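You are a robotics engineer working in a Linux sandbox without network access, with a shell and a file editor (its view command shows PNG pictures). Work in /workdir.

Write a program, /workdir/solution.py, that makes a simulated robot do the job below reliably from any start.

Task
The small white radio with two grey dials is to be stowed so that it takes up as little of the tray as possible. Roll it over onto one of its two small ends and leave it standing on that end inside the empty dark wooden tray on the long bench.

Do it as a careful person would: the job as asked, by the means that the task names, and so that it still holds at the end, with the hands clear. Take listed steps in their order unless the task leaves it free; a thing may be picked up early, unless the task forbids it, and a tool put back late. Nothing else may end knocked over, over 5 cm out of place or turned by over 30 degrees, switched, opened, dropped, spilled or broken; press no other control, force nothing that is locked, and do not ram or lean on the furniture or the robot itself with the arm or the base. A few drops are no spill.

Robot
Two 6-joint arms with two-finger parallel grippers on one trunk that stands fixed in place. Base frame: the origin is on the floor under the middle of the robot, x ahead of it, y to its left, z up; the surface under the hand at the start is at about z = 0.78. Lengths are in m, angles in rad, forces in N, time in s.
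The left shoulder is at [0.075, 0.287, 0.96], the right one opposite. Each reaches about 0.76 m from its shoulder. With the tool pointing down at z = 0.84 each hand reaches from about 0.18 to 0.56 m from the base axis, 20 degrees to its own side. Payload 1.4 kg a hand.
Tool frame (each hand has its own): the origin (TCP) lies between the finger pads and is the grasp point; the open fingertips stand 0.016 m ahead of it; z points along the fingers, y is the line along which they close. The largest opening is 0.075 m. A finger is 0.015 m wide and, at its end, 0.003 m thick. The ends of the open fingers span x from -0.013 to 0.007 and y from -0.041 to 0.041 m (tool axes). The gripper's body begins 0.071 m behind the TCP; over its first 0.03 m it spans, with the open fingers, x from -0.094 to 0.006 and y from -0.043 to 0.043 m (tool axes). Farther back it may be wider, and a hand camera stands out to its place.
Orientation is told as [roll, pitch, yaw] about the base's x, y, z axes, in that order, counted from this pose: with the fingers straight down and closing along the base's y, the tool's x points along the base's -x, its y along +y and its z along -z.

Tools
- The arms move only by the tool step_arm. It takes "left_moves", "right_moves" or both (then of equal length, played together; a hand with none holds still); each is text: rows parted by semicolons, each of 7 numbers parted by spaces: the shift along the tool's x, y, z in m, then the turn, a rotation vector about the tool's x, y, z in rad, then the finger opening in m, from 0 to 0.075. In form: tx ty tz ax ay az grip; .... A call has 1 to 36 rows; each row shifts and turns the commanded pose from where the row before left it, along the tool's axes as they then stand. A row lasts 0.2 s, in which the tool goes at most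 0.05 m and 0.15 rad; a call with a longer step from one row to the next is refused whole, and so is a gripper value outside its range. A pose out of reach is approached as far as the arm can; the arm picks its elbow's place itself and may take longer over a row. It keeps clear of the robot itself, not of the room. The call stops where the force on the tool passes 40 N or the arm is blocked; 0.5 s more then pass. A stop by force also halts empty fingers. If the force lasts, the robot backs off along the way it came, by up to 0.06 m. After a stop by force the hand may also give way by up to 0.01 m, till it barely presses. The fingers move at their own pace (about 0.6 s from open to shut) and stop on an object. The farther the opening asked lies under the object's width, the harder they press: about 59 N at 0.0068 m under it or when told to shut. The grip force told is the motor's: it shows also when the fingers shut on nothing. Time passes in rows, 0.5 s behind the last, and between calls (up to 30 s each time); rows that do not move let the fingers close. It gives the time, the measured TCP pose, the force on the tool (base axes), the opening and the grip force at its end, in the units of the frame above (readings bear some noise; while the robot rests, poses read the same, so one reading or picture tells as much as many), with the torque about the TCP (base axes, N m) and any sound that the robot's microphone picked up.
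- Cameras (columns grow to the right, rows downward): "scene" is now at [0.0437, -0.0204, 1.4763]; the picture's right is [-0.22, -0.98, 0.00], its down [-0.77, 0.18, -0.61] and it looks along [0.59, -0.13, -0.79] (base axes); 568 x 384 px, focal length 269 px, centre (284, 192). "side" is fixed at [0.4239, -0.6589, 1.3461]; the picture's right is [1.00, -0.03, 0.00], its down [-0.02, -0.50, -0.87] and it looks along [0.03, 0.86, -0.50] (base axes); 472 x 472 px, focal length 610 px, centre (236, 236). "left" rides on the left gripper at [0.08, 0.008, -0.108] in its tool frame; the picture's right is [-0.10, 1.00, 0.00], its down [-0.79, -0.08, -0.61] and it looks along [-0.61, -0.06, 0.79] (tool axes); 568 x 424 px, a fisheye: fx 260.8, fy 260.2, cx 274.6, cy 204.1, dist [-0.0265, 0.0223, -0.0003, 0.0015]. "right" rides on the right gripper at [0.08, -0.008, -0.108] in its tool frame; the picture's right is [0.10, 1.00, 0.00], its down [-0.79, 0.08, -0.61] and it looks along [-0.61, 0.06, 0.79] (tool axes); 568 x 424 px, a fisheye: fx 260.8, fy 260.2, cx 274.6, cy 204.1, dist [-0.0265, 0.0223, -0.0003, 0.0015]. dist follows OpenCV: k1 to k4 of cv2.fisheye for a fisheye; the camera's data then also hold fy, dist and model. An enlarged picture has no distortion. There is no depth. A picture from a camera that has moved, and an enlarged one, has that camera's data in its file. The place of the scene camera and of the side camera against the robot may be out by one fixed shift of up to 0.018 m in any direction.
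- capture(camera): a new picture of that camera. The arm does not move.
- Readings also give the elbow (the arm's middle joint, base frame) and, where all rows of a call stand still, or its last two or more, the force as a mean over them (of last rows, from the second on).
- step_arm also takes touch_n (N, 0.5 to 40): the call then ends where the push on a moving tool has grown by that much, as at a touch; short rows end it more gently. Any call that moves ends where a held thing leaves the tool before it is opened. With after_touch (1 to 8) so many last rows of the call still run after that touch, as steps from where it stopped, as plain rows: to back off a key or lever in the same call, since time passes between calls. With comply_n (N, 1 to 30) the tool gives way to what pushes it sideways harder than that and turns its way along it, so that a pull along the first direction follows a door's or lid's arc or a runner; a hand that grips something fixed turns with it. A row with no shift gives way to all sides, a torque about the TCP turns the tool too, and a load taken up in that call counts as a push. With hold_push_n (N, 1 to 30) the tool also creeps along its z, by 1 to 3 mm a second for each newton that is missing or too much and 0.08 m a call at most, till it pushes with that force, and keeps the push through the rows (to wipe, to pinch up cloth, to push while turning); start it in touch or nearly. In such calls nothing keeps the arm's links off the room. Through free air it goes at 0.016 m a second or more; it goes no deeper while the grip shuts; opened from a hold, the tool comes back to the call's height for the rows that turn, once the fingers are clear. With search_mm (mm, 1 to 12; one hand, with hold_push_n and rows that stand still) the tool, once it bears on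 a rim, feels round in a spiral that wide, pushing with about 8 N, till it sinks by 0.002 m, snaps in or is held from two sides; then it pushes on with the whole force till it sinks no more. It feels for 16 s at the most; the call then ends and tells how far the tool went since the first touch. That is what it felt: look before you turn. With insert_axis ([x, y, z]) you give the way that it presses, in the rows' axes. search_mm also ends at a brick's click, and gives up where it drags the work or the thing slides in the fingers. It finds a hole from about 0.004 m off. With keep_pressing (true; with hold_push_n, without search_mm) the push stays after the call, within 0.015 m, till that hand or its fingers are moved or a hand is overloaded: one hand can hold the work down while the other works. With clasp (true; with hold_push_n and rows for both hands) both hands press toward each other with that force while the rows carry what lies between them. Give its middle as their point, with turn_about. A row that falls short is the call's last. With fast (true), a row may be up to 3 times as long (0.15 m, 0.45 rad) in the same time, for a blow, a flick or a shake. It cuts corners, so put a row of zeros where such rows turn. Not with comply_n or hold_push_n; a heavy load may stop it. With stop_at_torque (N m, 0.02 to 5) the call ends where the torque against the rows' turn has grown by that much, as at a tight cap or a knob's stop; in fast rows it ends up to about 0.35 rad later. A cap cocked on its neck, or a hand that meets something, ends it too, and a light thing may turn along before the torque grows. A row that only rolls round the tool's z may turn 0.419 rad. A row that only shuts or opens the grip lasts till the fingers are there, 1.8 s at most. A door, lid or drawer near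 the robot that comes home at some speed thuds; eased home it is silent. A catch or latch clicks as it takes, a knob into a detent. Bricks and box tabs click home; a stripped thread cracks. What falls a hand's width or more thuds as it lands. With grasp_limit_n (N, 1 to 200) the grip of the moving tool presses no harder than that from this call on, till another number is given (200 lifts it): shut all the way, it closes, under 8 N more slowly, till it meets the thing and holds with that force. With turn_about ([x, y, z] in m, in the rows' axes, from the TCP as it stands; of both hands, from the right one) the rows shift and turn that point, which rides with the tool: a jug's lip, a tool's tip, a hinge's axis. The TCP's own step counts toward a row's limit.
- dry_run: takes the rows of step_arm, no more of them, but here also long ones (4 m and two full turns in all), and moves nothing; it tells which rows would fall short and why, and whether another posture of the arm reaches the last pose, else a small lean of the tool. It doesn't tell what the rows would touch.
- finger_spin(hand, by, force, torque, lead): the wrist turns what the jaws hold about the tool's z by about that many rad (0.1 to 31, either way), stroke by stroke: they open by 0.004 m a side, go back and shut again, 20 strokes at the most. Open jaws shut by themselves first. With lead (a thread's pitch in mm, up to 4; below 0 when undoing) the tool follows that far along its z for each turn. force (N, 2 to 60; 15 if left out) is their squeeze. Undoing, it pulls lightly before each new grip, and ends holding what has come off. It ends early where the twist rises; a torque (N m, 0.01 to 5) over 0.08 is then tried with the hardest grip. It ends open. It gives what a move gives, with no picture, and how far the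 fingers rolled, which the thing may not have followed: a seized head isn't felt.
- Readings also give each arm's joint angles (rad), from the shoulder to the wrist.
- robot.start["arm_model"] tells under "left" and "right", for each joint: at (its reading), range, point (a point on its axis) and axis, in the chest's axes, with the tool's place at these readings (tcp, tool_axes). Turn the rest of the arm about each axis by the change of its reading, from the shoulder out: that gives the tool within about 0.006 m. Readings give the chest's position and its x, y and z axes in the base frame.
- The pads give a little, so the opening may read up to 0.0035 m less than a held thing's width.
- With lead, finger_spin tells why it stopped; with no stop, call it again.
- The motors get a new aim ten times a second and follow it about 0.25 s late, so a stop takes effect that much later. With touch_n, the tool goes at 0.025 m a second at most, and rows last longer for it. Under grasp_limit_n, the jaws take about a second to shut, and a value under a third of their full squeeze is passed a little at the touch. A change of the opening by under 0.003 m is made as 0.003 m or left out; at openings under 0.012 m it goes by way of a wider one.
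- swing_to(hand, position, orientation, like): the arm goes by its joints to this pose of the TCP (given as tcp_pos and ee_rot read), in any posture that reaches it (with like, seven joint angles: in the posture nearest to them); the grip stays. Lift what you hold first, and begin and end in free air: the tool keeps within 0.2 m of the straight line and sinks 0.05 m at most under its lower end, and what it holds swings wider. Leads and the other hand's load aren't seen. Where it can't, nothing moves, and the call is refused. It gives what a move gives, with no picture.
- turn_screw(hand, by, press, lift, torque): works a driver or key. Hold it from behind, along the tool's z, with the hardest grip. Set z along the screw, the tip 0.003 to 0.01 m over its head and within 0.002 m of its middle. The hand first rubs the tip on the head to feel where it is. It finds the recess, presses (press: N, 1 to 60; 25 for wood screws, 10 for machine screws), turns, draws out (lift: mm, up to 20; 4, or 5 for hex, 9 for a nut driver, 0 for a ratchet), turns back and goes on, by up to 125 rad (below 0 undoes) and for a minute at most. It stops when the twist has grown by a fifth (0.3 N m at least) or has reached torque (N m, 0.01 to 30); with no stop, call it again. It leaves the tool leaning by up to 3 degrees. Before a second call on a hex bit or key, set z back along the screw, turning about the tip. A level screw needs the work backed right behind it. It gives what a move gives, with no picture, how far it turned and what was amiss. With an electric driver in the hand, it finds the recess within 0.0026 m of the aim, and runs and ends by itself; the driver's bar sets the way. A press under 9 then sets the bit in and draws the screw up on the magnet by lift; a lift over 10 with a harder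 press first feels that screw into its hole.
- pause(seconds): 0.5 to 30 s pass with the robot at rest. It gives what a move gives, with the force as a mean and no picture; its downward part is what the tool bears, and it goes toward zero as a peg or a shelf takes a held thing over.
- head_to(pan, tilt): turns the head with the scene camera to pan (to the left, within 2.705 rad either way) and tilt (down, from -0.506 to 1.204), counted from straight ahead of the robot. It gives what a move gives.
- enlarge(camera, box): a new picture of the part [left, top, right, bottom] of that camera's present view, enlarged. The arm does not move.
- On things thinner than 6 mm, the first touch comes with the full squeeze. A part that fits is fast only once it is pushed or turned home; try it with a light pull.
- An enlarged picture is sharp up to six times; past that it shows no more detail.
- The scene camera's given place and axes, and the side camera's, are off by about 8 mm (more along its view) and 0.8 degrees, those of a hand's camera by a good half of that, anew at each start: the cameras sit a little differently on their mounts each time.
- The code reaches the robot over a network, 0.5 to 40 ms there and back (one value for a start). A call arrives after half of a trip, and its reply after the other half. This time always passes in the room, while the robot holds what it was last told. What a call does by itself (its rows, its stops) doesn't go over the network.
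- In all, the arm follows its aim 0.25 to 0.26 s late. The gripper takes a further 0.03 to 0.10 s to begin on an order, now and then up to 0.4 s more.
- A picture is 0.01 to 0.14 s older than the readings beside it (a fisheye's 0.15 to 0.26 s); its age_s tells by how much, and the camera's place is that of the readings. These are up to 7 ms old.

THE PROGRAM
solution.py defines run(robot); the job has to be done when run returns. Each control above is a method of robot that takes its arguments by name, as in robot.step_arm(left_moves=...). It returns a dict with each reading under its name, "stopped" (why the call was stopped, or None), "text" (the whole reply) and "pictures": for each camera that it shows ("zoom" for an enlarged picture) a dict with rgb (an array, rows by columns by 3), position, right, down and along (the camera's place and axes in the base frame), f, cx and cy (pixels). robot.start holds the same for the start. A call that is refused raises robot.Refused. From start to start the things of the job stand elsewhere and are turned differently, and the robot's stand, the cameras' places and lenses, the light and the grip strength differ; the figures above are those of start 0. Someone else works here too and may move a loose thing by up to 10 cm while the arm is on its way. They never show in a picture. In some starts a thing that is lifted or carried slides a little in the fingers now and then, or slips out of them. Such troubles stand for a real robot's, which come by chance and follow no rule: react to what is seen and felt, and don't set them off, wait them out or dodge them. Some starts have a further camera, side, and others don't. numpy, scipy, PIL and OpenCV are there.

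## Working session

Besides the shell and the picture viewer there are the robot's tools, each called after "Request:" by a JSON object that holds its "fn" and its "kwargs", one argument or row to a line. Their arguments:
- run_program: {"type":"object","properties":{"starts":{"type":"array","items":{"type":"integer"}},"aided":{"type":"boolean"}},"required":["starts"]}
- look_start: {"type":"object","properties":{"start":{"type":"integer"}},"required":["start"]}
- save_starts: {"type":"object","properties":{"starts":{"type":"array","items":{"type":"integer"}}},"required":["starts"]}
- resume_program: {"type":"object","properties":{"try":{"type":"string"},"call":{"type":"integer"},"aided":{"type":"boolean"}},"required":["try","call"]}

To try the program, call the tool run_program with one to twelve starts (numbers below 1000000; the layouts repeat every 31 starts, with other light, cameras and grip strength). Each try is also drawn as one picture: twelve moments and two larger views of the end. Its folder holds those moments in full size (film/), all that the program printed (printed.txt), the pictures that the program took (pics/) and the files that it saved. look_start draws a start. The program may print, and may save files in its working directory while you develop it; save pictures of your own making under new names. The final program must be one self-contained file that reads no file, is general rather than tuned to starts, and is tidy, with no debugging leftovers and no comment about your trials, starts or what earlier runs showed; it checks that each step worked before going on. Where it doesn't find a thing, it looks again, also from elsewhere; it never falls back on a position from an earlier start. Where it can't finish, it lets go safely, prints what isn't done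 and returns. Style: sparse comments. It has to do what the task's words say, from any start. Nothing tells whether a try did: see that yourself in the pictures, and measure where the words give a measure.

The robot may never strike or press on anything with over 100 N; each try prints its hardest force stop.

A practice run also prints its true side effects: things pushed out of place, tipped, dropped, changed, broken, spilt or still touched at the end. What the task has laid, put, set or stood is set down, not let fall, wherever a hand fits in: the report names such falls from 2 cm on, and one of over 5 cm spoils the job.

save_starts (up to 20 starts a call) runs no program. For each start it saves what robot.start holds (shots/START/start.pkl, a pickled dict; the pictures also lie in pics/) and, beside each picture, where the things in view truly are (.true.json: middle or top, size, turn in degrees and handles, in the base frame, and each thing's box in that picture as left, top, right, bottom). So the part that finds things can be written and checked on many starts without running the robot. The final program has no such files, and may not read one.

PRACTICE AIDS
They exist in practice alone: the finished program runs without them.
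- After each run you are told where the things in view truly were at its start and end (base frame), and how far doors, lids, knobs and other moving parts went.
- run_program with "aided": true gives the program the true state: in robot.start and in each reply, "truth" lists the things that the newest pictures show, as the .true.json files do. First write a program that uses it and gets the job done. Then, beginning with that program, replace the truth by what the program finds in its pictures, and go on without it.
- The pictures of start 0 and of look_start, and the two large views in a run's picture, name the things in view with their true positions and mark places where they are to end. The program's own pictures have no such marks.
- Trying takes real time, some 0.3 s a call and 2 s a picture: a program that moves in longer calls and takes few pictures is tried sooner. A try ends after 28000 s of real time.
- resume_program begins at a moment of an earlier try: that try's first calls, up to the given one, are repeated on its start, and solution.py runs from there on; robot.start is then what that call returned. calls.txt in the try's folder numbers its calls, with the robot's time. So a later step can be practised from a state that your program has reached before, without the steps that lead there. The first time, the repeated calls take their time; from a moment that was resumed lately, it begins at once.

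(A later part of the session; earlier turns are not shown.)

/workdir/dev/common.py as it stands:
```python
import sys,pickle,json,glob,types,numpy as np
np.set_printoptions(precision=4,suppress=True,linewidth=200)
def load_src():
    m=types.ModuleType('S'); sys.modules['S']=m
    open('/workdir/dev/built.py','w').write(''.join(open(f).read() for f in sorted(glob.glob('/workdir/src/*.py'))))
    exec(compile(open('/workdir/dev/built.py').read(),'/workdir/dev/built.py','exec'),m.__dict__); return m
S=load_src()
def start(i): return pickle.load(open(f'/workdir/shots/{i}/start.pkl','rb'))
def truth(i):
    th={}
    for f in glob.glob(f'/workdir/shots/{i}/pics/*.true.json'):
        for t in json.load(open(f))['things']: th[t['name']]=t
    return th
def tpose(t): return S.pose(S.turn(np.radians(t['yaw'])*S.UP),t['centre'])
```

Request:
{"fn": "run_program", "kwargs": {
  "starts": [31,32,33,34,35,36,37,38,39,40,41,42],
  "aided": true
}}

```text
start 31: the program ran to its end; ended at 84 s after 43 calls; force stops 0; side effects: none; picture: runs/030_start31/film.png
truly, at the start (base frame, m): battery radio middle [0.58, -0.125, 0.815], turned -53.0 degrees; wooden desk tray middle [0.45, 0.1, 0.807], turned 90.0 degrees; battery radio volume dial middle [0.558, -0.1, 0.858], turned to -0.0 degrees (shut 0.0, open 240.0); battery radio tuning dial middle [0.598, -0.153, 0.858], turned to -0.0 degrees (shut 0.0, open 270.0); visitor badge middle [0.51, -0.33, 0.78], turned -87.0 degrees; taxi receipt middle [0.52, 0.33, 0.781], its own corners [[0.48, 0.362, 0.78], [0.475, 0.306, 0.78], [0.56, 0.298, 0.78], [0.565, 0.355, 0.78]], 100% lying open
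truly, at the end (base frame, m): battery radio middle [0.471, 0.1, 0.859], turned -33.0 degrees; wooden desk tray middle [0.45, 0.1, 0.807], turned 90.0 degrees; postal scale tare key middle [0.502, -0.545, 0.81], slid to -0.0 (shut 0.0, open 0.002); visitor badge middle [0.51, -0.33, 0.78], turned -87.0 degrees; taxi receipt middle [0.52, 0.33, 0.781], its own corners [[0.48, 0.362, 0.78], [0.475, 0.306, 0.78], [0.56, 0.298, 0.78], [0.565, 0.355, 0.78]], 100% lying open; battery radio volume dial middle [0.431, 0.117, 0.892], turned to 0.0 degrees (shut 0.0, open 240.0); postal scale middle [0.58, -0.49, 0.799], turned -90.0 degrees; battery radio tuning dial middle [0.431, 0.117, 0.826], turned to 0.0 degrees (shut 0.0, open 270.0); plant leaf middle [0.2, 0.831, 0.917], turned to -0.1 degrees (shut -40.0, open 40.0); top bench drawer near the plant middle [0.438, 0.28, 0.64], slid to 0.0 (shut 0.0, open 0.39)
truly, parts that move: battery radio volume dial turns from 0 (shut) to 240 (open) degrees: -0 at the start, -0 to -0 on the way, 0 at the end; battery radio tuning dial turns from 0 (shut) to 270 (open) degrees: -0 at the start, -0 to -0 on the way, 0 at the end; plant leaf turns from -40 (shut) to 40 (open) degrees: -0.1 at the start, -0.1 to -0.1 on the way, -0.1 at the end; top bench drawer near the plant slides from 0 (shut) to 390 (open) mm: 0 at the start, 0 to 0 on the way, 0 at the end; postal scale tare key slides from 0 (shut) to 2 (open) mm: -0 at the start, -0 to -0 on the way, -0 at the end; two-hole punch lever turns from 0 (shut) to 50 (open) degrees: -0 at the start, -0 to -0 on the way, -0 at the end; label printer print key slides from 0 (shut) to 2 (open) mm: -0 at the start, -0 to -0 on the way, -0 at the end; heavy stapler lever turns from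 0 (shut) to 50 (open) degrees: -0 at the start, -0 to -0 on the way, -0 at the end
Done: the radio stands on its end inside the tray.

start 32: the program ran to its end; ended at 98 s after 55 calls; force stops 0; side effects: none; picture: runs/030_start32/film.png
truly, at the start (base frame, m): battery radio middle [0.539, -0.068, 0.815], turned 54.0 degrees; wooden desk tray middle [0.436, 0.173, 0.807], turned -2.0 degrees; postal scale tare key middle [0.502, -0.495, 0.81], slid to -0.0 (shut 0.0, open 0.002); battery radio tuning dial middle [0.561, -0.043, 0.858], turned to 0.0 degrees (shut 0.0, open 270.0); battery radio volume dial middle [0.522, -0.097, 0.858], turned to 0.0 degrees (shut 0.0, open 240.0); postal scale middle [0.58, -0.44, 0.799], turned -90.0 degrees; visitor badge middle [0.51, -0.28, 0.78], turned -87.0 degrees; taxi receipt middle [0.52, 0.38, 0.781], its own corners [[0.48, 0.412, 0.78], [0.475, 0.355, 0.78], [0.56, 0.348, 0.78], [0.565, 0.405, 0.78]], 100% lying open; top bench drawer near the plant middle [0.438, 0.33, 0.64], slid to 0.0 (shut 0.0, open 0.39)
truly, at the end (base frame, m): battery radio middle [0.405, 0.123, 0.859], turned 82.0 degrees; wooden desk tray middle [0.436, 0.173, 0.807], turned -2.0 degrees; postal scale tare key middle [0.502, -0.495, 0.81], slid to -0.0 (shut 0.0, open 0.002); taxi receipt middle [0.52, 0.38, 0.781], its own corners [[0.48, 0.412, 0.78], [0.475, 0.355, 0.78], [0.56, 0.348, 0.78], [0.565, 0.405, 0.78]], 100% lying open; visitor badge middle [0.51, -0.28, 0.78], turned -87.0 degrees; postal scale middle [0.58, -0.44, 0.799], turned -90.0 degrees; battery radio volume dial middle [0.416, 0.081, 0.892], turned to 0.0 degrees (shut 0.0, open 240.0); top bench drawer near the plant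 middle [0.438, 0.33, 0.64], slid to 0.0 (shut 0.0, open 0.39); battery radio tuning dial middle [0.416, 0.081, 0.826], turned to 0.0 degrees (shut 0.0, open 270.0)
truly, parts that move: postal scale tare key slides from 0 (shut) to 2 (open) mm: -0 at the start, -0 to -0 on the way, -0 at the end; battery radio tuning dial turns from 0 (shut) to 270 (open) degrees: 0 at the start, 0 to 0 on the way, 0 at the end; battery radio volume dial turns from 0 (shut) to 240 (open) degrees: 0 at the start, 0 to 0 on the way, 0 at the end; top bench drawer near the plant slides from 0 (shut) to 390 (open) mm: 0 at the start, 0 to 0 on the way, 0 at the end; label printer print key slides from 0 (shut) to 2 (open) mm: -0 at the start, -0 to -0 on the way, -0 at the end; middle bench drawer near the plant slides from 0 (shut) to 390 (open) mm: 0 at the start, 0 to 0 on the way, 0 at the end
Setback: the radio is no longer where it was.
Done: the radio stands on its end inside the tray.

start 33: the program ran to its end; ended at 104 s after 52 calls; force stops 0; side effects: none; picture: runs/030_start33/film.png
truly, at the start (base frame, m): battery radio middle [0.494, -0.135, 0.815], turned 102.0 degrees; wooden desk tray middle [0.311, 0.118, 0.807], turned -87.0 degrees; battery radio tuning dial middle [0.49, -0.102, 0.858], turned to 0.0 degrees (shut 0.0, open 270.0); battery radio volume dial middle [0.504, -0.166, 0.858], turned to 0.0 degrees (shut 0.0, open 240.0); visitor badge middle [0.51, -0.28, 0.78], turned -87.0 degrees; postal scale tare key middle [0.502, -0.495, 0.81], slid to -0.0 (shut 0.0, open 0.002)
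truly, at the end (base frame, m): battery radio middle [0.334, 0.12, 0.859], turned -13.0 degrees; wooden desk tray middle [0.311, 0.118, 0.807], turned -87.0 degrees; postal scale tare key middle [0.502, -0.495, 0.81], slid to -0.0 (shut 0.0, open 0.002); battery radio volume dial middle [0.292, 0.13, 0.892], turned to 0.0 degrees (shut 0.0, open 240.0); taxi receipt middle [0.52, 0.38, 0.781], its own corners [[0.48, 0.412, 0.78], [0.475, 0.356, 0.78], [0.56, 0.348, 0.78], [0.565, 0.405, 0.78]], 100% lying open; battery radio tuning dial middle [0.292, 0.13, 0.826], turned to 0.0 degrees (shut 0.0, open 270.0); visitor badge middle [0.51, -0.28, 0.78], turned -87.0 degrees; postal scale middle [0.58, -0.44, 0.799], turned -90.0 degrees; top bench drawer near the plant middle [0.438, 0.33, 0.64], slid to 0.0 (shut 0.0, open 0.39)
truly, parts that move: battery radio tuning dial turns from 0 (shut) to 270 (open) degrees: 0 at the start, 0 to 0 on the way, 0 at the end; battery radio volume dial turns from 0 (shut) to 240 (open) degrees: 0 at the start, 0 to 0 on the way, 0 at the end; postal scale tare key slides from 0 (shut) to 2 (open) mm: -0 at the start, -0 to -0 on the way, -0 at the end; top bench drawer near the plant slides from 0 (shut) to 390 (open) mm: 0 at the start, 0 to 0 on the way, 0 at the end; label printer print key slides from 0 (shut) to 2 (open) mm: -0 at the start, -0 to -0 on the way, -0 at the end; label printer lid turns from 0 (shut) to 95 (open) degrees: -0 at the start, -0 to -0 on the way, -0 at the end
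Setback: the radio is no longer where it was.
Done: the radio stands on its end inside the tray.

start 34: the program ran to its end; ended at 112 s after 54 calls; force stops 0; side effects: none; picture: runs/030_start34/film.png
truly, at the start (base frame, m): battery radio middle [0.58, -0.039, 0.815], turned 176.0 degrees; wooden desk tray middle [0.45, 0.15, 0.807], turned 90.0 degrees; battery radio tuning dial middle [0.547, -0.033, 0.858], turned to 0.0 degrees (shut 0.0, open 270.0); battery radio volume dial middle [0.613, -0.038, 0.858], turned to 0.0 degrees (shut 0.0, open 240.0); taxi receipt middle [0.52, 0.38, 0.781], its own corners [[0.48, 0.412, 0.78], [0.475, 0.356, 0.78], [0.56, 0.348, 0.78], [0.565, 0.405, 0.78]], 100% lying open; visitor badge middle [0.51, -0.28, 0.78], turned -87.0 degrees; top bench drawer near the plant middle [0.438, 0.33, 0.64], slid to 0.0 (shut 0.0, open 0.39)
truly, at the end (base frame, m): battery radio middle [0.422, 0.1, 0.859], turned -154.0 degrees; wooden desk tray middle [0.45, 0.15, 0.807], turned 90.0 degrees; postal scale tare key middle [0.502, -0.495, 0.81], slid to -0.0 (shut 0.0, open 0.002); taxi receipt middle [0.52, 0.38, 0.781], its own corners [[0.48, 0.412, 0.78], [0.475, 0.356, 0.78], [0.56, 0.348, 0.78], [0.565, 0.405, 0.78]], 100% lying open; battery radio tuning dial middle [0.379, 0.105, 0.892], turned to 0.0 degrees (shut 0.0, open 270.0); visitor badge middle [0.51, -0.28, 0.78], turned -87.0 degrees; postal scale middle [0.58, -0.44, 0.799], turned -90.0 degrees; battery radio volume dial middle [0.379, 0.105, 0.826], turned to 0.0 degrees (shut 0.0, open 240.0); top bench drawer near the plant middle [0.438, 0.33, 0.64], slid to 0.0 (shut 0.0, open 0.39)
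truly, parts that move: battery radio tuning dial turns from 0 (shut) to 270 (open) degrees: 0 at the start, 0 to 0 on the way, 0 at the end; battery radio volume dial turns from 0 (shut) to 240 (open) degrees: 0 at the start, 0 to 0 on the way, 0 at the end; top bench drawer near the plant slides from 0 (shut) to 390 (open) mm: 0 at the start, 0 to 0 on the way, 0 at the end; postal scale tare key slides from 0 (shut) to 2 (open) mm: -0 at the start, -0 to -0 on the way, -0 at the end; two-hole punch lever turns from 0 (shut) to 50 (open) degrees: -0 at the start, -0 to -0 on the way, -0 at the end; label printer print key slides from 0 (shut) to 2 (open) mm: -0 at the start, -0 to -0 on the way, -0 at the end; label printer lid turns from 0 (shut) to 95 (open) degrees: -0 at the start, -0 to -0 on the way, -0 at the end
Setback: the radio is no longer where it was.
Done: the radio stands on its end inside the tray.

start 35: the program ran to its end; ended at 76 s after 41 calls; force stops 0; side effects: none; picture: runs/030_start35/film.png
truly, at the start (base frame, m): battery radio middle [0.625, -0.059, 0.815], turned -162.0 degrees; wooden desk tray middle [0.475, 0.178, 0.807], turned 94.0 degrees; postal scale tare key middle [0.552, -0.445, 0.81], slid to -0.0 (shut 0.0, open 0.002); battery radio tuning dial middle [0.593, -0.066, 0.858], turned to -0.0 degrees (shut 0.0, open 270.0); postal scale middle [0.63, -0.39, 0.799], turned -90.0 degrees; visitor badge middle [0.56, -0.23, 0.78], turned -87.0 degrees
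truly, at the end (base frame, m): battery radio middle [0.477, 0.171, 0.859], turned 106.0 degrees; wooden desk tray middle [0.475, 0.178, 0.807], turned 94.0 degrees; battery radio tuning dial middle [0.466, 0.213, 0.892], turned to 0.0 degrees (shut 0.0, open 270.0); battery radio volume dial middle [0.466, 0.213, 0.826], turned to 0.0 degrees (shut 0.0, open 240.0); postal scale tare key middle [0.552, -0.445, 0.81], slid to -0.0 (shut 0.0, open 0.002); taxi receipt middle [0.57, 0.43, 0.781], its own corners [[0.53, 0.462, 0.78], [0.525, 0.405, 0.78], [0.61, 0.398, 0.78], [0.615, 0.455, 0.78]], 100% lying open; visitor badge middle [0.56, -0.23, 0.78], turned -87.0 degrees; postal scale middle [0.63, -0.39, 0.799], turned -90.0 degrees; top bench drawer near the plant middle [0.488, 0.38, 0.64], slid to 0.0 (shut 0.0, open 0.39)
truly, parts that move: postal scale tare key slides from 0 (shut) to 2 (open) mm: -0 at the start, -0 to -0 on the way, -0 at the end; battery radio tuning dial turns from 0 (shut) to 270 (open) degrees: -0 at the start, -0 to -0 on the way, 0 at the end; top bench drawer near the plant slides from 0 (shut) to 390 (open) mm: 0 at the start, 0 to 0 on the way, 0 at the end; battery radio volume dial turns from 0 (shut) to 240 (open) degrees: -0 at the start, -0 to -0 on the way, 0 at the end; label printer print key slides from 0 (shut) to 2 (open) mm: -0 at the start, -0 to -0 on the way, -0 at the end; label printer lid turns from 0 (shut) to 95 (open) degrees: -0 at the start, -0 to -0 on the way, -0 at the end; two-hole punch lever turns from 0 (shut) to 50 (open) degrees: -0 at the start, -0 to -0 on the way, -0 at the end; heavy stapler lever turns from 0 (shut) to 50 (open) degrees: -0 at the start, -0 to -0 on the way, -0 at the end
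Done: the radio stands on its end inside the tray.

start 36: the program ran to its end; ended at 101 s after 55 calls; force stops 0; side effects: none; picture: runs/030_start36/film.png
truly, at the start (base frame, m): battery radio middle [0.496, -0.02, 0.815], turned -40.0 degrees; wooden desk tray middle [0.45, 0.2, 0.807], turned 90.0 degrees; postal scale tare key middle [0.502, -0.445, 0.81], slid to -0.0 (shut 0.0, open 0.002); battery radio volume dial middle [0.469, -0.001, 0.858], turned to -0.0 degrees (shut 0.0, open 240.0); battery radio tuning dial middle [0.519, -0.044, 0.858], turned to -0.0 degrees (shut 0.0, open 270.0); postal scale middle [0.58, -0.39, 0.799], turned -90.0 degrees; visitor badge middle [0.51, -0.23, 0.78], turned -87.0 degrees; taxi receipt middle [0.52, 0.43, 0.781], its own corners [[0.48, 0.462, 0.78], [0.475, 0.405, 0.78], [0.56, 0.398, 0.78], [0.565, 0.455, 0.78]], 100% lying open
truly, at the end (base frame, m): battery radio middle [0.472, 0.247, 0.859], turned -3.0 degrees; wooden desk tray middle [0.45, 0.2, 0.807], turned 90.0 degrees; battery radio volume dial middle [0.441, 0.216, 0.892], turned to 0.0 degrees (shut 0.0, open 240.0); postal scale tare key middle [0.502, -0.445, 0.81], slid to -0.0 (shut 0.0, open 0.002); battery radio tuning dial middle [0.441, 0.216, 0.826], turned to 0.0 degrees (shut 0.0, open 270.0); taxi receipt middle [0.52, 0.43, 0.781], its own corners [[0.48, 0.462, 0.78], [0.475, 0.405, 0.78], [0.56, 0.398, 0.78], [0.565, 0.455, 0.78]], 100% lying open; postal scale middle [0.58, -0.39, 0.799], turned -90.0 degrees; visitor badge middle [0.51, -0.23, 0.78], turned -87.0 degrees; top bench drawer near the plant middle [0.438, 0.38, 0.64], slid to 0.0 (shut 0.0, open 0.39)
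truly, parts that move: postal scale tare key slides from 0 (shut) to 2 (open) mm: -0 at the start, -0 to -0 on the way, -0 at the end; battery radio volume dial turns from 0 (shut) to 240 (open) degrees: -0 at the start, -0 to -0 on the way, 0 at the end; battery radio tuning dial turns from 0 (shut) to 270 (open) degrees: -0 at the start, -0 to -0 on the way, 0 at the end; top bench drawer near the plant slides from 0 (shut) to 390 (open) mm: 0 at the start, 0 to 0 on the way, 0 at the end; heavy stapler lever turns from 0 (shut) to 50 (open) degrees: -0 at the start, -0 to -0 on the way, -0 at the end; middle bench drawer near the plant slides from 0 (shut) to 390 (open) mm: 0 at the start, 0 to 0 on the way, 0 at the end
Setback: the radio is no longer where it was.
Done: the radio stands on its end inside the tray.

start 37: the program ran to its end; ended at 82 s after 45 calls; force stops 0; side effects: none; picture: runs/030_start37/film.png
truly, at the start (base frame, m): battery radio middle [0.523, -0.153, 0.815], turned 153.0 degrees; wooden desk tray middle [0.446, 0.078, 0.807], turned 96.0 degrees; battery radio tuning dial middle [0.495, -0.135, 0.858], turned to 0.0 degrees (shut 0.0, open 270.0); battery radio volume dial middle [0.554, -0.165, 0.858], turned to 0.0 degrees (shut 0.0, open 240.0); visitor badge middle [0.56, -0.28, 0.78], turned -87.0 degrees; postal scale tare key middle [0.552, -0.495, 0.81], slid to -0.0 (shut 0.0, open 0.002); postal scale middle [0.63, -0.44, 0.799], turned -90.0 degrees
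truly, at the end (base frame, m): battery radio middle [0.475, 0.055, 0.859], turned -173.0 degrees; wooden desk tray middle [0.446, 0.078, 0.807], turned 96.0 degrees; postal scale tare key middle [0.552, -0.495, 0.81], slid to -0.0 (shut 0.0, open 0.002); taxi receipt middle [0.57, 0.38, 0.781], its own corners [[0.53, 0.412, 0.78], [0.525, 0.355, 0.78], [0.61, 0.348, 0.78], [0.615, 0.405, 0.78]], 100% lying open; visitor badge middle [0.56, -0.28, 0.78], turned -87.0 degrees; battery radio tuning dial middle [0.433, 0.068, 0.892], turned to 0.0 degrees (shut 0.0, open 270.0); postal scale middle [0.63, -0.44, 0.799], turned -90.0 degrees; battery radio volume dial middle [0.433, 0.068, 0.826], turned to 0.0 degrees (shut 0.0, open 240.0); top bench drawer near the plant middle [0.488, 0.33, 0.64], slid to 0.0 (shut 0.0, open 0.39)
truly, parts that move: battery radio tuning dial turns from 0 (shut) to 270 (open) degrees: 0 at the start, 0 to 0 on the way, 0 at the end; battery radio volume dial turns from 0 (shut) to 240 (open) degrees: 0 at the start, 0 to 0 on the way, 0 at the end; postal scale tare key slides from 0 (shut) to 2 (open) mm: -0 at the start, -0 to -0 on the way, -0 at the end; top bench drawer near the plant slides from 0 (shut) to 390 (open) mm: 0 at the start, 0 to 0 on the way, 0 at the end; label printer print key slides from 0 (shut) to 2 (open) mm: -0 at the start, -0 to -0 on the way, -0 at the end
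Done: the radio stands on its end inside the tray.

start 38: the program ran to its end; ended at 82 s after 42 calls; force stops 0; side effects: none; picture: runs/030_start38/film.png
truly, at the start (base frame, m): battery radio middle [0.548, -0.125, 0.815], turned -46.0 degrees; wooden desk tray middle [0.4, 0.1, 0.807], turned 90.0 degrees; battery radio volume dial middle [0.523, -0.103, 0.858], turned to -0.0 degrees (shut 0.0, open 240.0); battery radio tuning dial middle [0.569, -0.15, 0.858], turned to -0.0 degrees (shut 0.0, open 270.0); visitor badge middle [0.46, -0.33, 0.78], turned -87.0 degrees; taxi receipt middle [0.47, 0.33, 0.781], its own corners [[0.43, 0.362, 0.78], [0.425, 0.306, 0.78], [0.51, 0.298, 0.78], [0.515, 0.355, 0.78]], 100% lying open
truly, at the end (base frame, m): battery radio middle [0.446, 0.079, 0.859], turned -21.0 degrees; wooden desk tray middle [0.4, 0.1, 0.807], turned 90.0 degrees; postal scale tare key middle [0.452, -0.545, 0.81], slid to -0.0 (shut 0.0, open 0.002); visitor badge middle [0.46, -0.33, 0.78], turned -87.0 degrees; taxi receipt middle [0.47, 0.33, 0.781], its own corners [[0.43, 0.362, 0.78], [0.425, 0.306, 0.78], [0.51, 0.298, 0.78], [0.515, 0.355, 0.78]], 100% lying open; postal scale middle [0.53, -0.49, 0.799], turned -90.0 degrees; battery radio volume dial middle [0.406, 0.097, 0.892], turned to 0.0 degrees (shut 0.0, open 240.0); battery radio tuning dial middle [0.406, 0.097, 0.826], turned to 0.0 degrees (shut 0.0, open 270.0)
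truly, parts that move: battery radio volume dial turns from 0 (shut) to 240 (open) degrees: -0 at the start, -0 to -0 on the way, 0 at the end; battery radio tuning dial turns from 0 (shut) to 270 (open) degrees: -0 at the start, -0 to -0 on the way, 0 at the end; postal scale tare key slides from 0 (shut) to 2 (open) mm: -0 at the start, -0 to -0 on the way, -0 at the end; two-hole punch lever turns from 0 (shut) to 50 (open) degrees: -0 at the start, -0 to -0 on the way, -0 at the end; label printer print key slides from 0 (shut) to 2 (open) mm: -0 at the start, -0 to -0 on the way, -0 at the end; label printer lid turns from 0 (shut) to 95 (open) degrees: -0 at the start, -0 to -0 on the way, -0 at the end; heavy stapler lever turns from 0 (shut) to 50 (open) degrees: -0 at the start, -0 to -0 on the way, -0 at the end
Done: the radio stands on its end inside the tray.

start 39: the program ran to its end; ended at 105 s after 55 calls; force stops 0; side effects: none; picture: runs/030_start39/film.png
truly, at the start (base frame, m): battery radio middle [0.518, -0.075, 0.815], turned 109.0 degrees; wooden desk tray middle [0.36, 0.172, 0.807], turned 172.0 degrees; battery radio volume dial middle [0.532, -0.105, 0.858], turned to 0.0 degrees (shut 0.0, open 240.0); battery radio tuning dial middle [0.51, -0.043, 0.858], turned to 0.0 degrees (shut 0.0, open 270.0); visitor badge middle [0.51, -0.28, 0.78], turned -87.0 degrees; taxi receipt middle [0.52, 0.38, 0.781], its own corners [[0.48, 0.412, 0.78], [0.475, 0.356, 0.78], [0.56, 0.348, 0.78], [0.565, 0.405, 0.78]], 100% lying open
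truly, at the end (base frame, m): battery radio middle [0.359, 0.147, 0.859], turned 98.0 degrees; wooden desk tray middle [0.36, 0.172, 0.807], turned 172.0 degrees; battery radio tuning dial middle [0.356, 0.191, 0.892], turned to 0.0 degrees (shut 0.0, open 270.0); battery radio volume dial middle [0.356, 0.191, 0.826], turned to 0.0 degrees (shut 0.0, open 240.0); postal scale tare key middle [0.502, -0.495, 0.81], slid to -0.0 (shut 0.0, open 0.002); taxi receipt middle [0.52, 0.38, 0.781], its own corners [[0.48, 0.412, 0.78], [0.475, 0.356, 0.78], [0.56, 0.348, 0.78], [0.565, 0.405, 0.78]], 100% lying open; visitor badge middle [0.51, -0.28, 0.78], turned -87.0 degrees; postal scale middle [0.58, -0.44, 0.799], turned -90.0 degrees; top bench drawer near the plant middle [0.438, 0.33, 0.64], slid to 0.0 (shut 0.0, open 0.39)
truly, parts that move: battery radio volume dial turns from 0 (shut) to 240 (open) degrees: 0 at the start, 0 to 0 on the way, 0 at the end; battery radio tuning dial turns from 0 (shut) to 270 (open) degrees: 0 at the start, 0 to 0 on the way, 0 at the end; top bench drawer near the plant slides from 0 (shut) to 390 (open) mm: 0 at the start, 0 to 0 on the way, 0 at the end; postal scale tare key slides from 0 (shut) to 2 (open) mm: -0 at the start, -0 to -0 on the way, -0 at the end; two-hole punch lever turns from 0 (shut) to 50 (open) degrees: -0 at the start, -0 to -0 on the way, -0 at the end; label printer print key slides from 0 (shut) to 2 (open) mm: -0 at the start, -0 to -0 on the way, -0 at the end; label printer lid turns from 0 (shut) to 95 (open) degrees: -0 at the start, -0 to -0 on the way, -0 at the end; middle bench drawer near the plant slides from 0 (shut) to 390 (open) mm: 0 at the start, 0 to 0 on the way, 0 at the end
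Setback: the radio is no longer where it was.
Done: the radio stands on its end inside the tray.

start 40: the program ran to its end; ended at 115 s after 63 calls; force stops 0; side effects: none; picture: runs/030_start40/film.png
truly, at the start (base frame, m): battery radio middle [0.575, -0.159, 0.815], turned -38.0 degrees; wooden desk tray middle [0.356, 0.184, 0.807], turned 72.0 degrees; battery radio volume dial middle [0.547, -0.141, 0.858], turned to -0.0 degrees (shut 0.0, open 240.0); visitor badge middle [0.51, -0.28, 0.78], turned -87.0 degrees; battery radio tuning dial middle [0.599, -0.181, 0.858], turned to -0.0 degrees (shut 0.0, open 270.0); taxi receipt middle [0.52, 0.38, 0.781], its own corners [[0.48, 0.412, 0.78], [0.475, 0.356, 0.78], [0.56, 0.348, 0.78], [0.565, 0.405, 0.78]], 100% lying open
truly, at the end (base frame, m): battery radio middle [0.35, 0.163, 0.859], turned -76.0 degrees; wooden desk tray middle [0.356, 0.184, 0.807], turned 72.0 degrees; battery radio volume dial middle [0.352, 0.206, 0.892], turned to 0.0 degrees (shut 0.0, open 240.0); battery radio tuning dial middle [0.352, 0.206, 0.826], turned to 0.0 degrees (shut 0.0, open 270.0); postal scale tare key middle [0.502, -0.495, 0.81], slid to -0.0 (shut 0.0, open 0.002); taxi receipt middle [0.52, 0.38, 0.781], its own corners [[0.48, 0.412, 0.78], [0.475, 0.356, 0.78], [0.56, 0.348, 0.78], [0.565, 0.405, 0.78]], 100% lying open; visitor badge middle [0.51, -0.28, 0.78], turned -87.0 degrees; postal scale middle [0.58, -0.44, 0.799], turned -90.0 degrees; top bench drawer near the plant middle [0.438, 0.33, 0.64], slid to 0.0 (shut 0.0, open 0.39)
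truly, parts that move: battery radio volume dial turns from 0 (shut) to 240 (open) degrees: -0 at the start, -0 to -0 on the way, 0 at the end; battery radio tuning dial turns from 0 (shut) to 270 (open) degrees: -0 at the start, -0 to -0 on the way, 0 at the end; top bench drawer near the plant slides from 0 (shut) to 390 (open) mm: 0 at the start, 0 to 0 on the way, 0 at the end; postal scale tare key slides from 0 (shut) to 2 (open) mm: -0 at the start, -0 to -0 on the way, -0 at the end; label printer print key slides from 0 (shut) to 2 (open) mm: -0 at the start, -0 to -0 on the way, -0 at the end; label printer lid turns from 0 (shut) to 95 (open) degrees: -0 at the start, -0 to -0 on the way, -0 at the end; two-hole punch lever turns from 0 (shut) to 50 (open) degrees: -0 at the start, -0 to -0 on the way, -0 at the end; middle bench drawer near the plant slides from 0 (shut) to 390 (open) mm: 0 at the start, 0 to 0 on the way, 0 at the end
Setback: the left arm stopped: stopped in row 9 (left hand): the held thing left the tool; the commanded pose is now the measured one.
Done: the radio stands on its end inside the tray.

start 41: the program ran to its end; ended at 76 s after 41 calls; force stops 0; side effects: none; picture: runs/030_start41/film.png
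truly, at the start (base frame, m): battery radio middle [0.547, -0.055, 0.815], turned 161.0 degrees; wooden desk tray middle [0.428, 0.194, 0.807], turned 91.0 degrees; battery radio tuning dial middle [0.517, -0.041, 0.858], turned to -0.0 degrees (shut 0.0, open 270.0); battery radio volume dial middle [0.579, -0.063, 0.858], turned to -0.0 degrees (shut 0.0, open 240.0); visitor badge middle [0.51, -0.28, 0.78], turned -87.0 degrees; taxi receipt middle [0.52, 0.38, 0.781], its own corners [[0.48, 0.412, 0.78], [0.475, 0.356, 0.78], [0.56, 0.348, 0.78], [0.565, 0.405, 0.78]], 100% lying open; top bench drawer near the plant middle [0.438, 0.33, 0.64], slid to 0.0 (shut 0.0, open 0.39)
truly, at the end (base frame, m): battery radio middle [0.426, 0.171, 0.859], turned 114.0 degrees; wooden desk tray middle [0.428, 0.194, 0.807], turned 91.0 degrees; battery radio tuning dial middle [0.416, 0.213, 0.892], turned to 0.0 degrees (shut 0.0, open 270.0); postal scale tare key middle [0.502, -0.495, 0.81], slid to -0.0 (shut 0.0, open 0.002); battery radio volume dial middle [0.416, 0.213, 0.826], turned to 0.0 degrees (shut 0.0, open 240.0); taxi receipt middle [0.52, 0.38, 0.781], its own corners [[0.48, 0.412, 0.78], [0.475, 0.356, 0.78], [0.56, 0.348, 0.78], [0.565, 0.405, 0.78]], 100% lying open; visitor badge middle [0.51, -0.28, 0.78], turned -87.0 degrees; postal scale middle [0.58, -0.44, 0.799], turned -90.0 degrees; top bench drawer near the plant middle [0.438, 0.33, 0.64], slid to 0.0 (shut 0.0, open 0.39)
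truly, parts that move: battery radio tuning dial turns from 0 (shut) to 270 (open) degrees: -0 at the start, -0 to -0 on the way, 0 at the end; battery radio volume dial turns from 0 (shut) to 240 (open) degrees: -0 at the start, -0 to -0 on the way, 0 at the end; top bench drawer near the plant slides from 0 (shut) to 390 (open) mm: 0 at the start, 0 to 0 on the way, 0 at the end; postal scale tare key slides from 0 (shut) to 2 (open) mm: -0 at the start, -0 to -0 on the way, -0 at the end; two-hole punch lever turns from 0 (shut) to 50 (open) degrees: -0 at the start, -0 to -0 on the way, -0 at the end; heavy stapler lever turns from 0 (shut) to 50 (open) degrees: -0 at the start, -0 to -0 on the way, -0 at the end; middle bench drawer near the plant slides from 0 (shut) to 390 (open) mm: 0 at the start, 0 to 0 on the way, 0 at the end
Done: the radio stands on its end inside the tray.

start 42: the program ran to its end; ended at 106 s after 55 calls; force stops 0; side effects: none; picture: runs/030_start42/film.png
truly, at the start (base frame, m): battery radio middle [0.499, -0.034, 0.815], turned 172.0 degrees; wooden desk tray middle [0.401, 0.169, 0.807], turned 8.0 degrees; battery radio tuning dial middle [0.467, -0.026, 0.858], turned to 0.0 degrees (shut 0.0, open 270.0); battery radio volume dial middle [0.532, -0.035, 0.858], turned to 0.0 degrees (shut 0.0, open 240.0); visitor badge middle [0.51, -0.28, 0.78], turned -87.0 degrees; taxi receipt middle [0.52, 0.38, 0.781], its own corners [[0.48, 0.412, 0.78], [0.475, 0.356, 0.78], [0.56, 0.348, 0.78], [0.565, 0.405, 0.78]], 100% lying open
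truly, at the end (base frame, m): battery radio middle [0.409, 0.129, 0.859], turned 83.0 degrees; wooden desk tray middle [0.401, 0.169, 0.807], turned 8.0 degrees; postal scale tare key middle [0.502, -0.495, 0.81], slid to -0.0 (shut 0.0, open 0.002); taxi receipt middle [0.52, 0.38, 0.781], its own corners [[0.48, 0.412, 0.78], [0.475, 0.356, 0.78], [0.56, 0.348, 0.78], [0.565, 0.405, 0.78]], 100% lying open; visitor badge middle [0.51, -0.28, 0.78], turned -87.0 degrees; postal scale middle [0.58, -0.44, 0.799], turned -90.0 degrees; battery radio volume dial middle [0.397, 0.087, 0.892], turned to 0.0 degrees (shut 0.0, open 240.0); battery radio tuning dial middle [0.397, 0.087, 0.826], turned to 0.0 degrees (shut 0.0, open 270.0); top bench drawer near the plant middle [0.438, 0.33, 0.64], slid to 0.0 (shut 0.0, open 0.39)
truly, parts that move: battery radio tuning dial turns from 0 (shut) to 270 (open) degrees: 0 at the start, 0 to 0 on the way, 0 at the end; battery radio volume dial turns from 0 (shut) to 240 (open) degrees: 0 at the start, 0 to 0 on the way, 0 at the end; top bench drawer near the plant slides from 0 (shut) to 390 (open) mm: 0 at the start, 0 to 0 on the way, 0 at the end; postal scale tare key slides from 0 (shut) to 2 (open) mm: -0 at the start, -0 to -0 on the way, -0 at the end; heavy stapler lever turns from 0 (shut) to 50 (open) degrees: -0 at the start, -0 to -0 on the way, -0 at the end
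Setback: the radio is no longer where it was.
Done: the radio stands on its end inside the tray.
```

```bash
cd /workdir/dev; cat tplan.py; cat tnone.py; cat t42.py; python rep.py 030_start40 | head -80
```

```text
from common import *
import time
from multiprocessing import Pool
def arms_of(s): return {k:S.Kinematics(s['arm_model'][k],np.array(s['chest position'])) for k in('left','right')}
yaw=lambda R:round(np.degrees(np.arctan2(R[1,0],R[0,0])))
def desc(P,radio):
    G=radio@P.grip;L=P.goal@P.grip
    return f"{P.side[0]} lean {np.degrees(np.arccos(-G[2,2])):3.0f} off {abs(P.grip[0,3]):.2f} ease {P.ease:.2f} score {P.score:.2f} "+(f"above {int(L[2,0]>0)}" if abs(P.goal[2,0])>.9 else f"RELAY to {np.round(P.goal[:2,3],2)} {yaw(P.goal)}")
def case(a):
    i,k=a;rng=np.random.default_rng(i*100+k);s=start(i);t=truth(i);tray=tpose(t['wooden desk tray']);R=tpose(t['battery radio'])
    if k:
        for _ in range(100):
            d=rng.uniform(.04,.1);an=rng.uniform(0,6.28);R2=S.shifted(R,[d*np.cos(an),d*np.sin(an),0])
            if S.inside_tray(tray,S.transform(R2,S.RADIO_CORNERS)).max()<-.02 and R2[0,3]<.65: break
        R=R2
    room=S.Room(tray,R,lambda p:np.zeros(p.shape[:-1]));t0=time.time()
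    try: P=S.choose_plan(arms_of(s),room,[])
    except S.Setback: P=None
    return i,k,R[:2,3],P,R,time.time()-t0
if __name__=='__main__':
    with Pool(2) as P: res=P.map(case,[(i,k) for i in range(31) for k in range(6)],1)
    for i,k,xy,p,R,t in res:
        d=desc(p,R) if p else 'NONE'
        if not p or p.ease<.5 or 'above 1' not in d: print(i,k,np.round(xy,2),yaw(R),d,round(t,1))
from tplan import *
s=start(0);A=arms_of(s);print(A['right'].limits,A['right'].upper,A['right'].fore,A['right'].drop,A['right'].base)
for i,xy,yw in ((0,(.65,-.15),-53),(2,(.52,-.2),102),(2,(.49,-.14),102),(16,(.57,-.11),118),(24,(.61,-.01),-174),(30,(.63,0),-94),(3,(.58,-.04),176)):
    s=start(i);t=truth(i);tray=tpose(t['wooden desk tray']);R=S.pose(S.turn(np.radians(yw)*S.UP),[*xy,.815]);room=S.Room(tray,R,lambda p:np.zeros(p.shape[:-1]))
    out=[]
    for g,end,m in S.grips(R):
        for side,arm in arms_of(s).items():
            G=R@g;T=np.array([G,S.backed_off(G,.04),S.backed_off(G),S.lookout(G),S.raised(G,g)]);e=room.ease(arm,T)
            out.append((e.min(),side,round(np.degrees(np.arccos(-G[2,2]))),g[0,3],np.round(e,2),np.round(arm.inverse(T)[0][np.argmin(e)],2)))
    print(i,xy,yw,np.round(tray[:2,3],2))
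    for o in sorted(out,key=lambda o:-o[0])[:2]: print('   ',*o[1:])
from data import *
for r in ('007_start2','007_start4','007_start5'):
    print(r,[(f['tag'],f['radio_t']['centre'][:2],f['radio_t']['yaw'],f['tool'] is not None and np.round(f['tool'][:3,3],2).tolist()) for f in frames(r) if f['tag'] in('overview','pre','near') and f['radio_t']])
from t41 import *
print(len(D))
d=D[5];v,h=view_of(d)
for f in F:
    t=time.process_time();w=time.time();f(v,d['bias']@d['tray']);print(f.__name__,time.process_time()-t,time.time()-w)
import cProfile,pstats
cProfile.run("wide(v,d['bias']@d['tray'])",'/tmp/p');pstats.Stats('/tmp/p').sort_stats('cumtime').print_stats(14)
== 030_start40
   4 true radio [0.575, -0.159, 0.815] yaw -38.0 tilt 0 tray [0.356, 0.184]
   5 survey radio [0.569, -0.167, 0.815] up [-0. -0.  1.] tray [0.356, 0.18]
   5 plan left lean 50 off -0.02 ease 0.82 goal [0.356, 0.18, 0.859] cam up True
   22 STOP stopped in row 9 (left hand): the held thing left the tool; the comman width 0.0
   22 SETBACK the left arm stopped: stopped in row 9 (left hand): the held
   22 SETBACK the left arm stopped: stopped in row 9 (left hand): the held
   29 true radio [0.518, -0.076, 0.815] yaw -27.0 tilt 0 tray [0.356, 0.184]
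   30 survey radio [0.513, -0.084, 0.815] up [-0.  0.  1.] tray [0.356, 0.18]
   30 plan left lean 45 off -0.02 ease 0.91 goal [0.348, 0.156, 0.859] cam up True
   62 true radio [0.35, 0.163, 0.859] yaw -76.0 tilt 90 tray [0.356, 0.184]
   63 survey radio [0.348, 0.158, 0.859] up [-1. -0.  0.] tray [0.356, 0.18]
```

```bash
cd /workdir/dev; timeout 550 python tplan.py
```

```text
0 1 [ 0.65 -0.15] -53 r lean  20 off 0.02 ease 0.27 score 1.20 RELAY to [ 0.57 -0.24] -53 8.3
3 0 [ 0.58 -0.04] 176 r lean  20 off 0.00 ease 0.43 score 1.32 RELAY to [ 0.53 -0.08] 176 10.0
4 3 [0.59 0.01] -162 l lean  40 off 0.03 ease 0.31 score 0.63 RELAY to [ 0.53 -0.04] 178 9.1
7 1 [ 0.64 -0.15] -46 r lean  35 off 0.02 ease 0.63 score 0.78 above 0 1.3
17 3 [ 0.4  -0.08] -1 l lean  25 off 0.00 ease 0.44 score 0.82 above 1 1.5
20 1 [ 0.64 -0.12] 149 r lean  25 off 0.02 ease 0.45 score 0.84 above 1 0.5
20 2 [ 0.65 -0.13] 149 r lean  25 off 0.02 ease 0.39 score 0.77 above 1 0.5
24 1 [ 0.61 -0.01] -174 r lean  25 off 0.00 ease 0.22 score 0.67 RELAY to [ 0.53 -0.08] -174 6.3
30 4 [ 0.63 -0.  ] -94 r lean  40 off 0.03 ease 0.33 score 0.98 RELAY to [ 0.57 -0.04] -94 11.4
```

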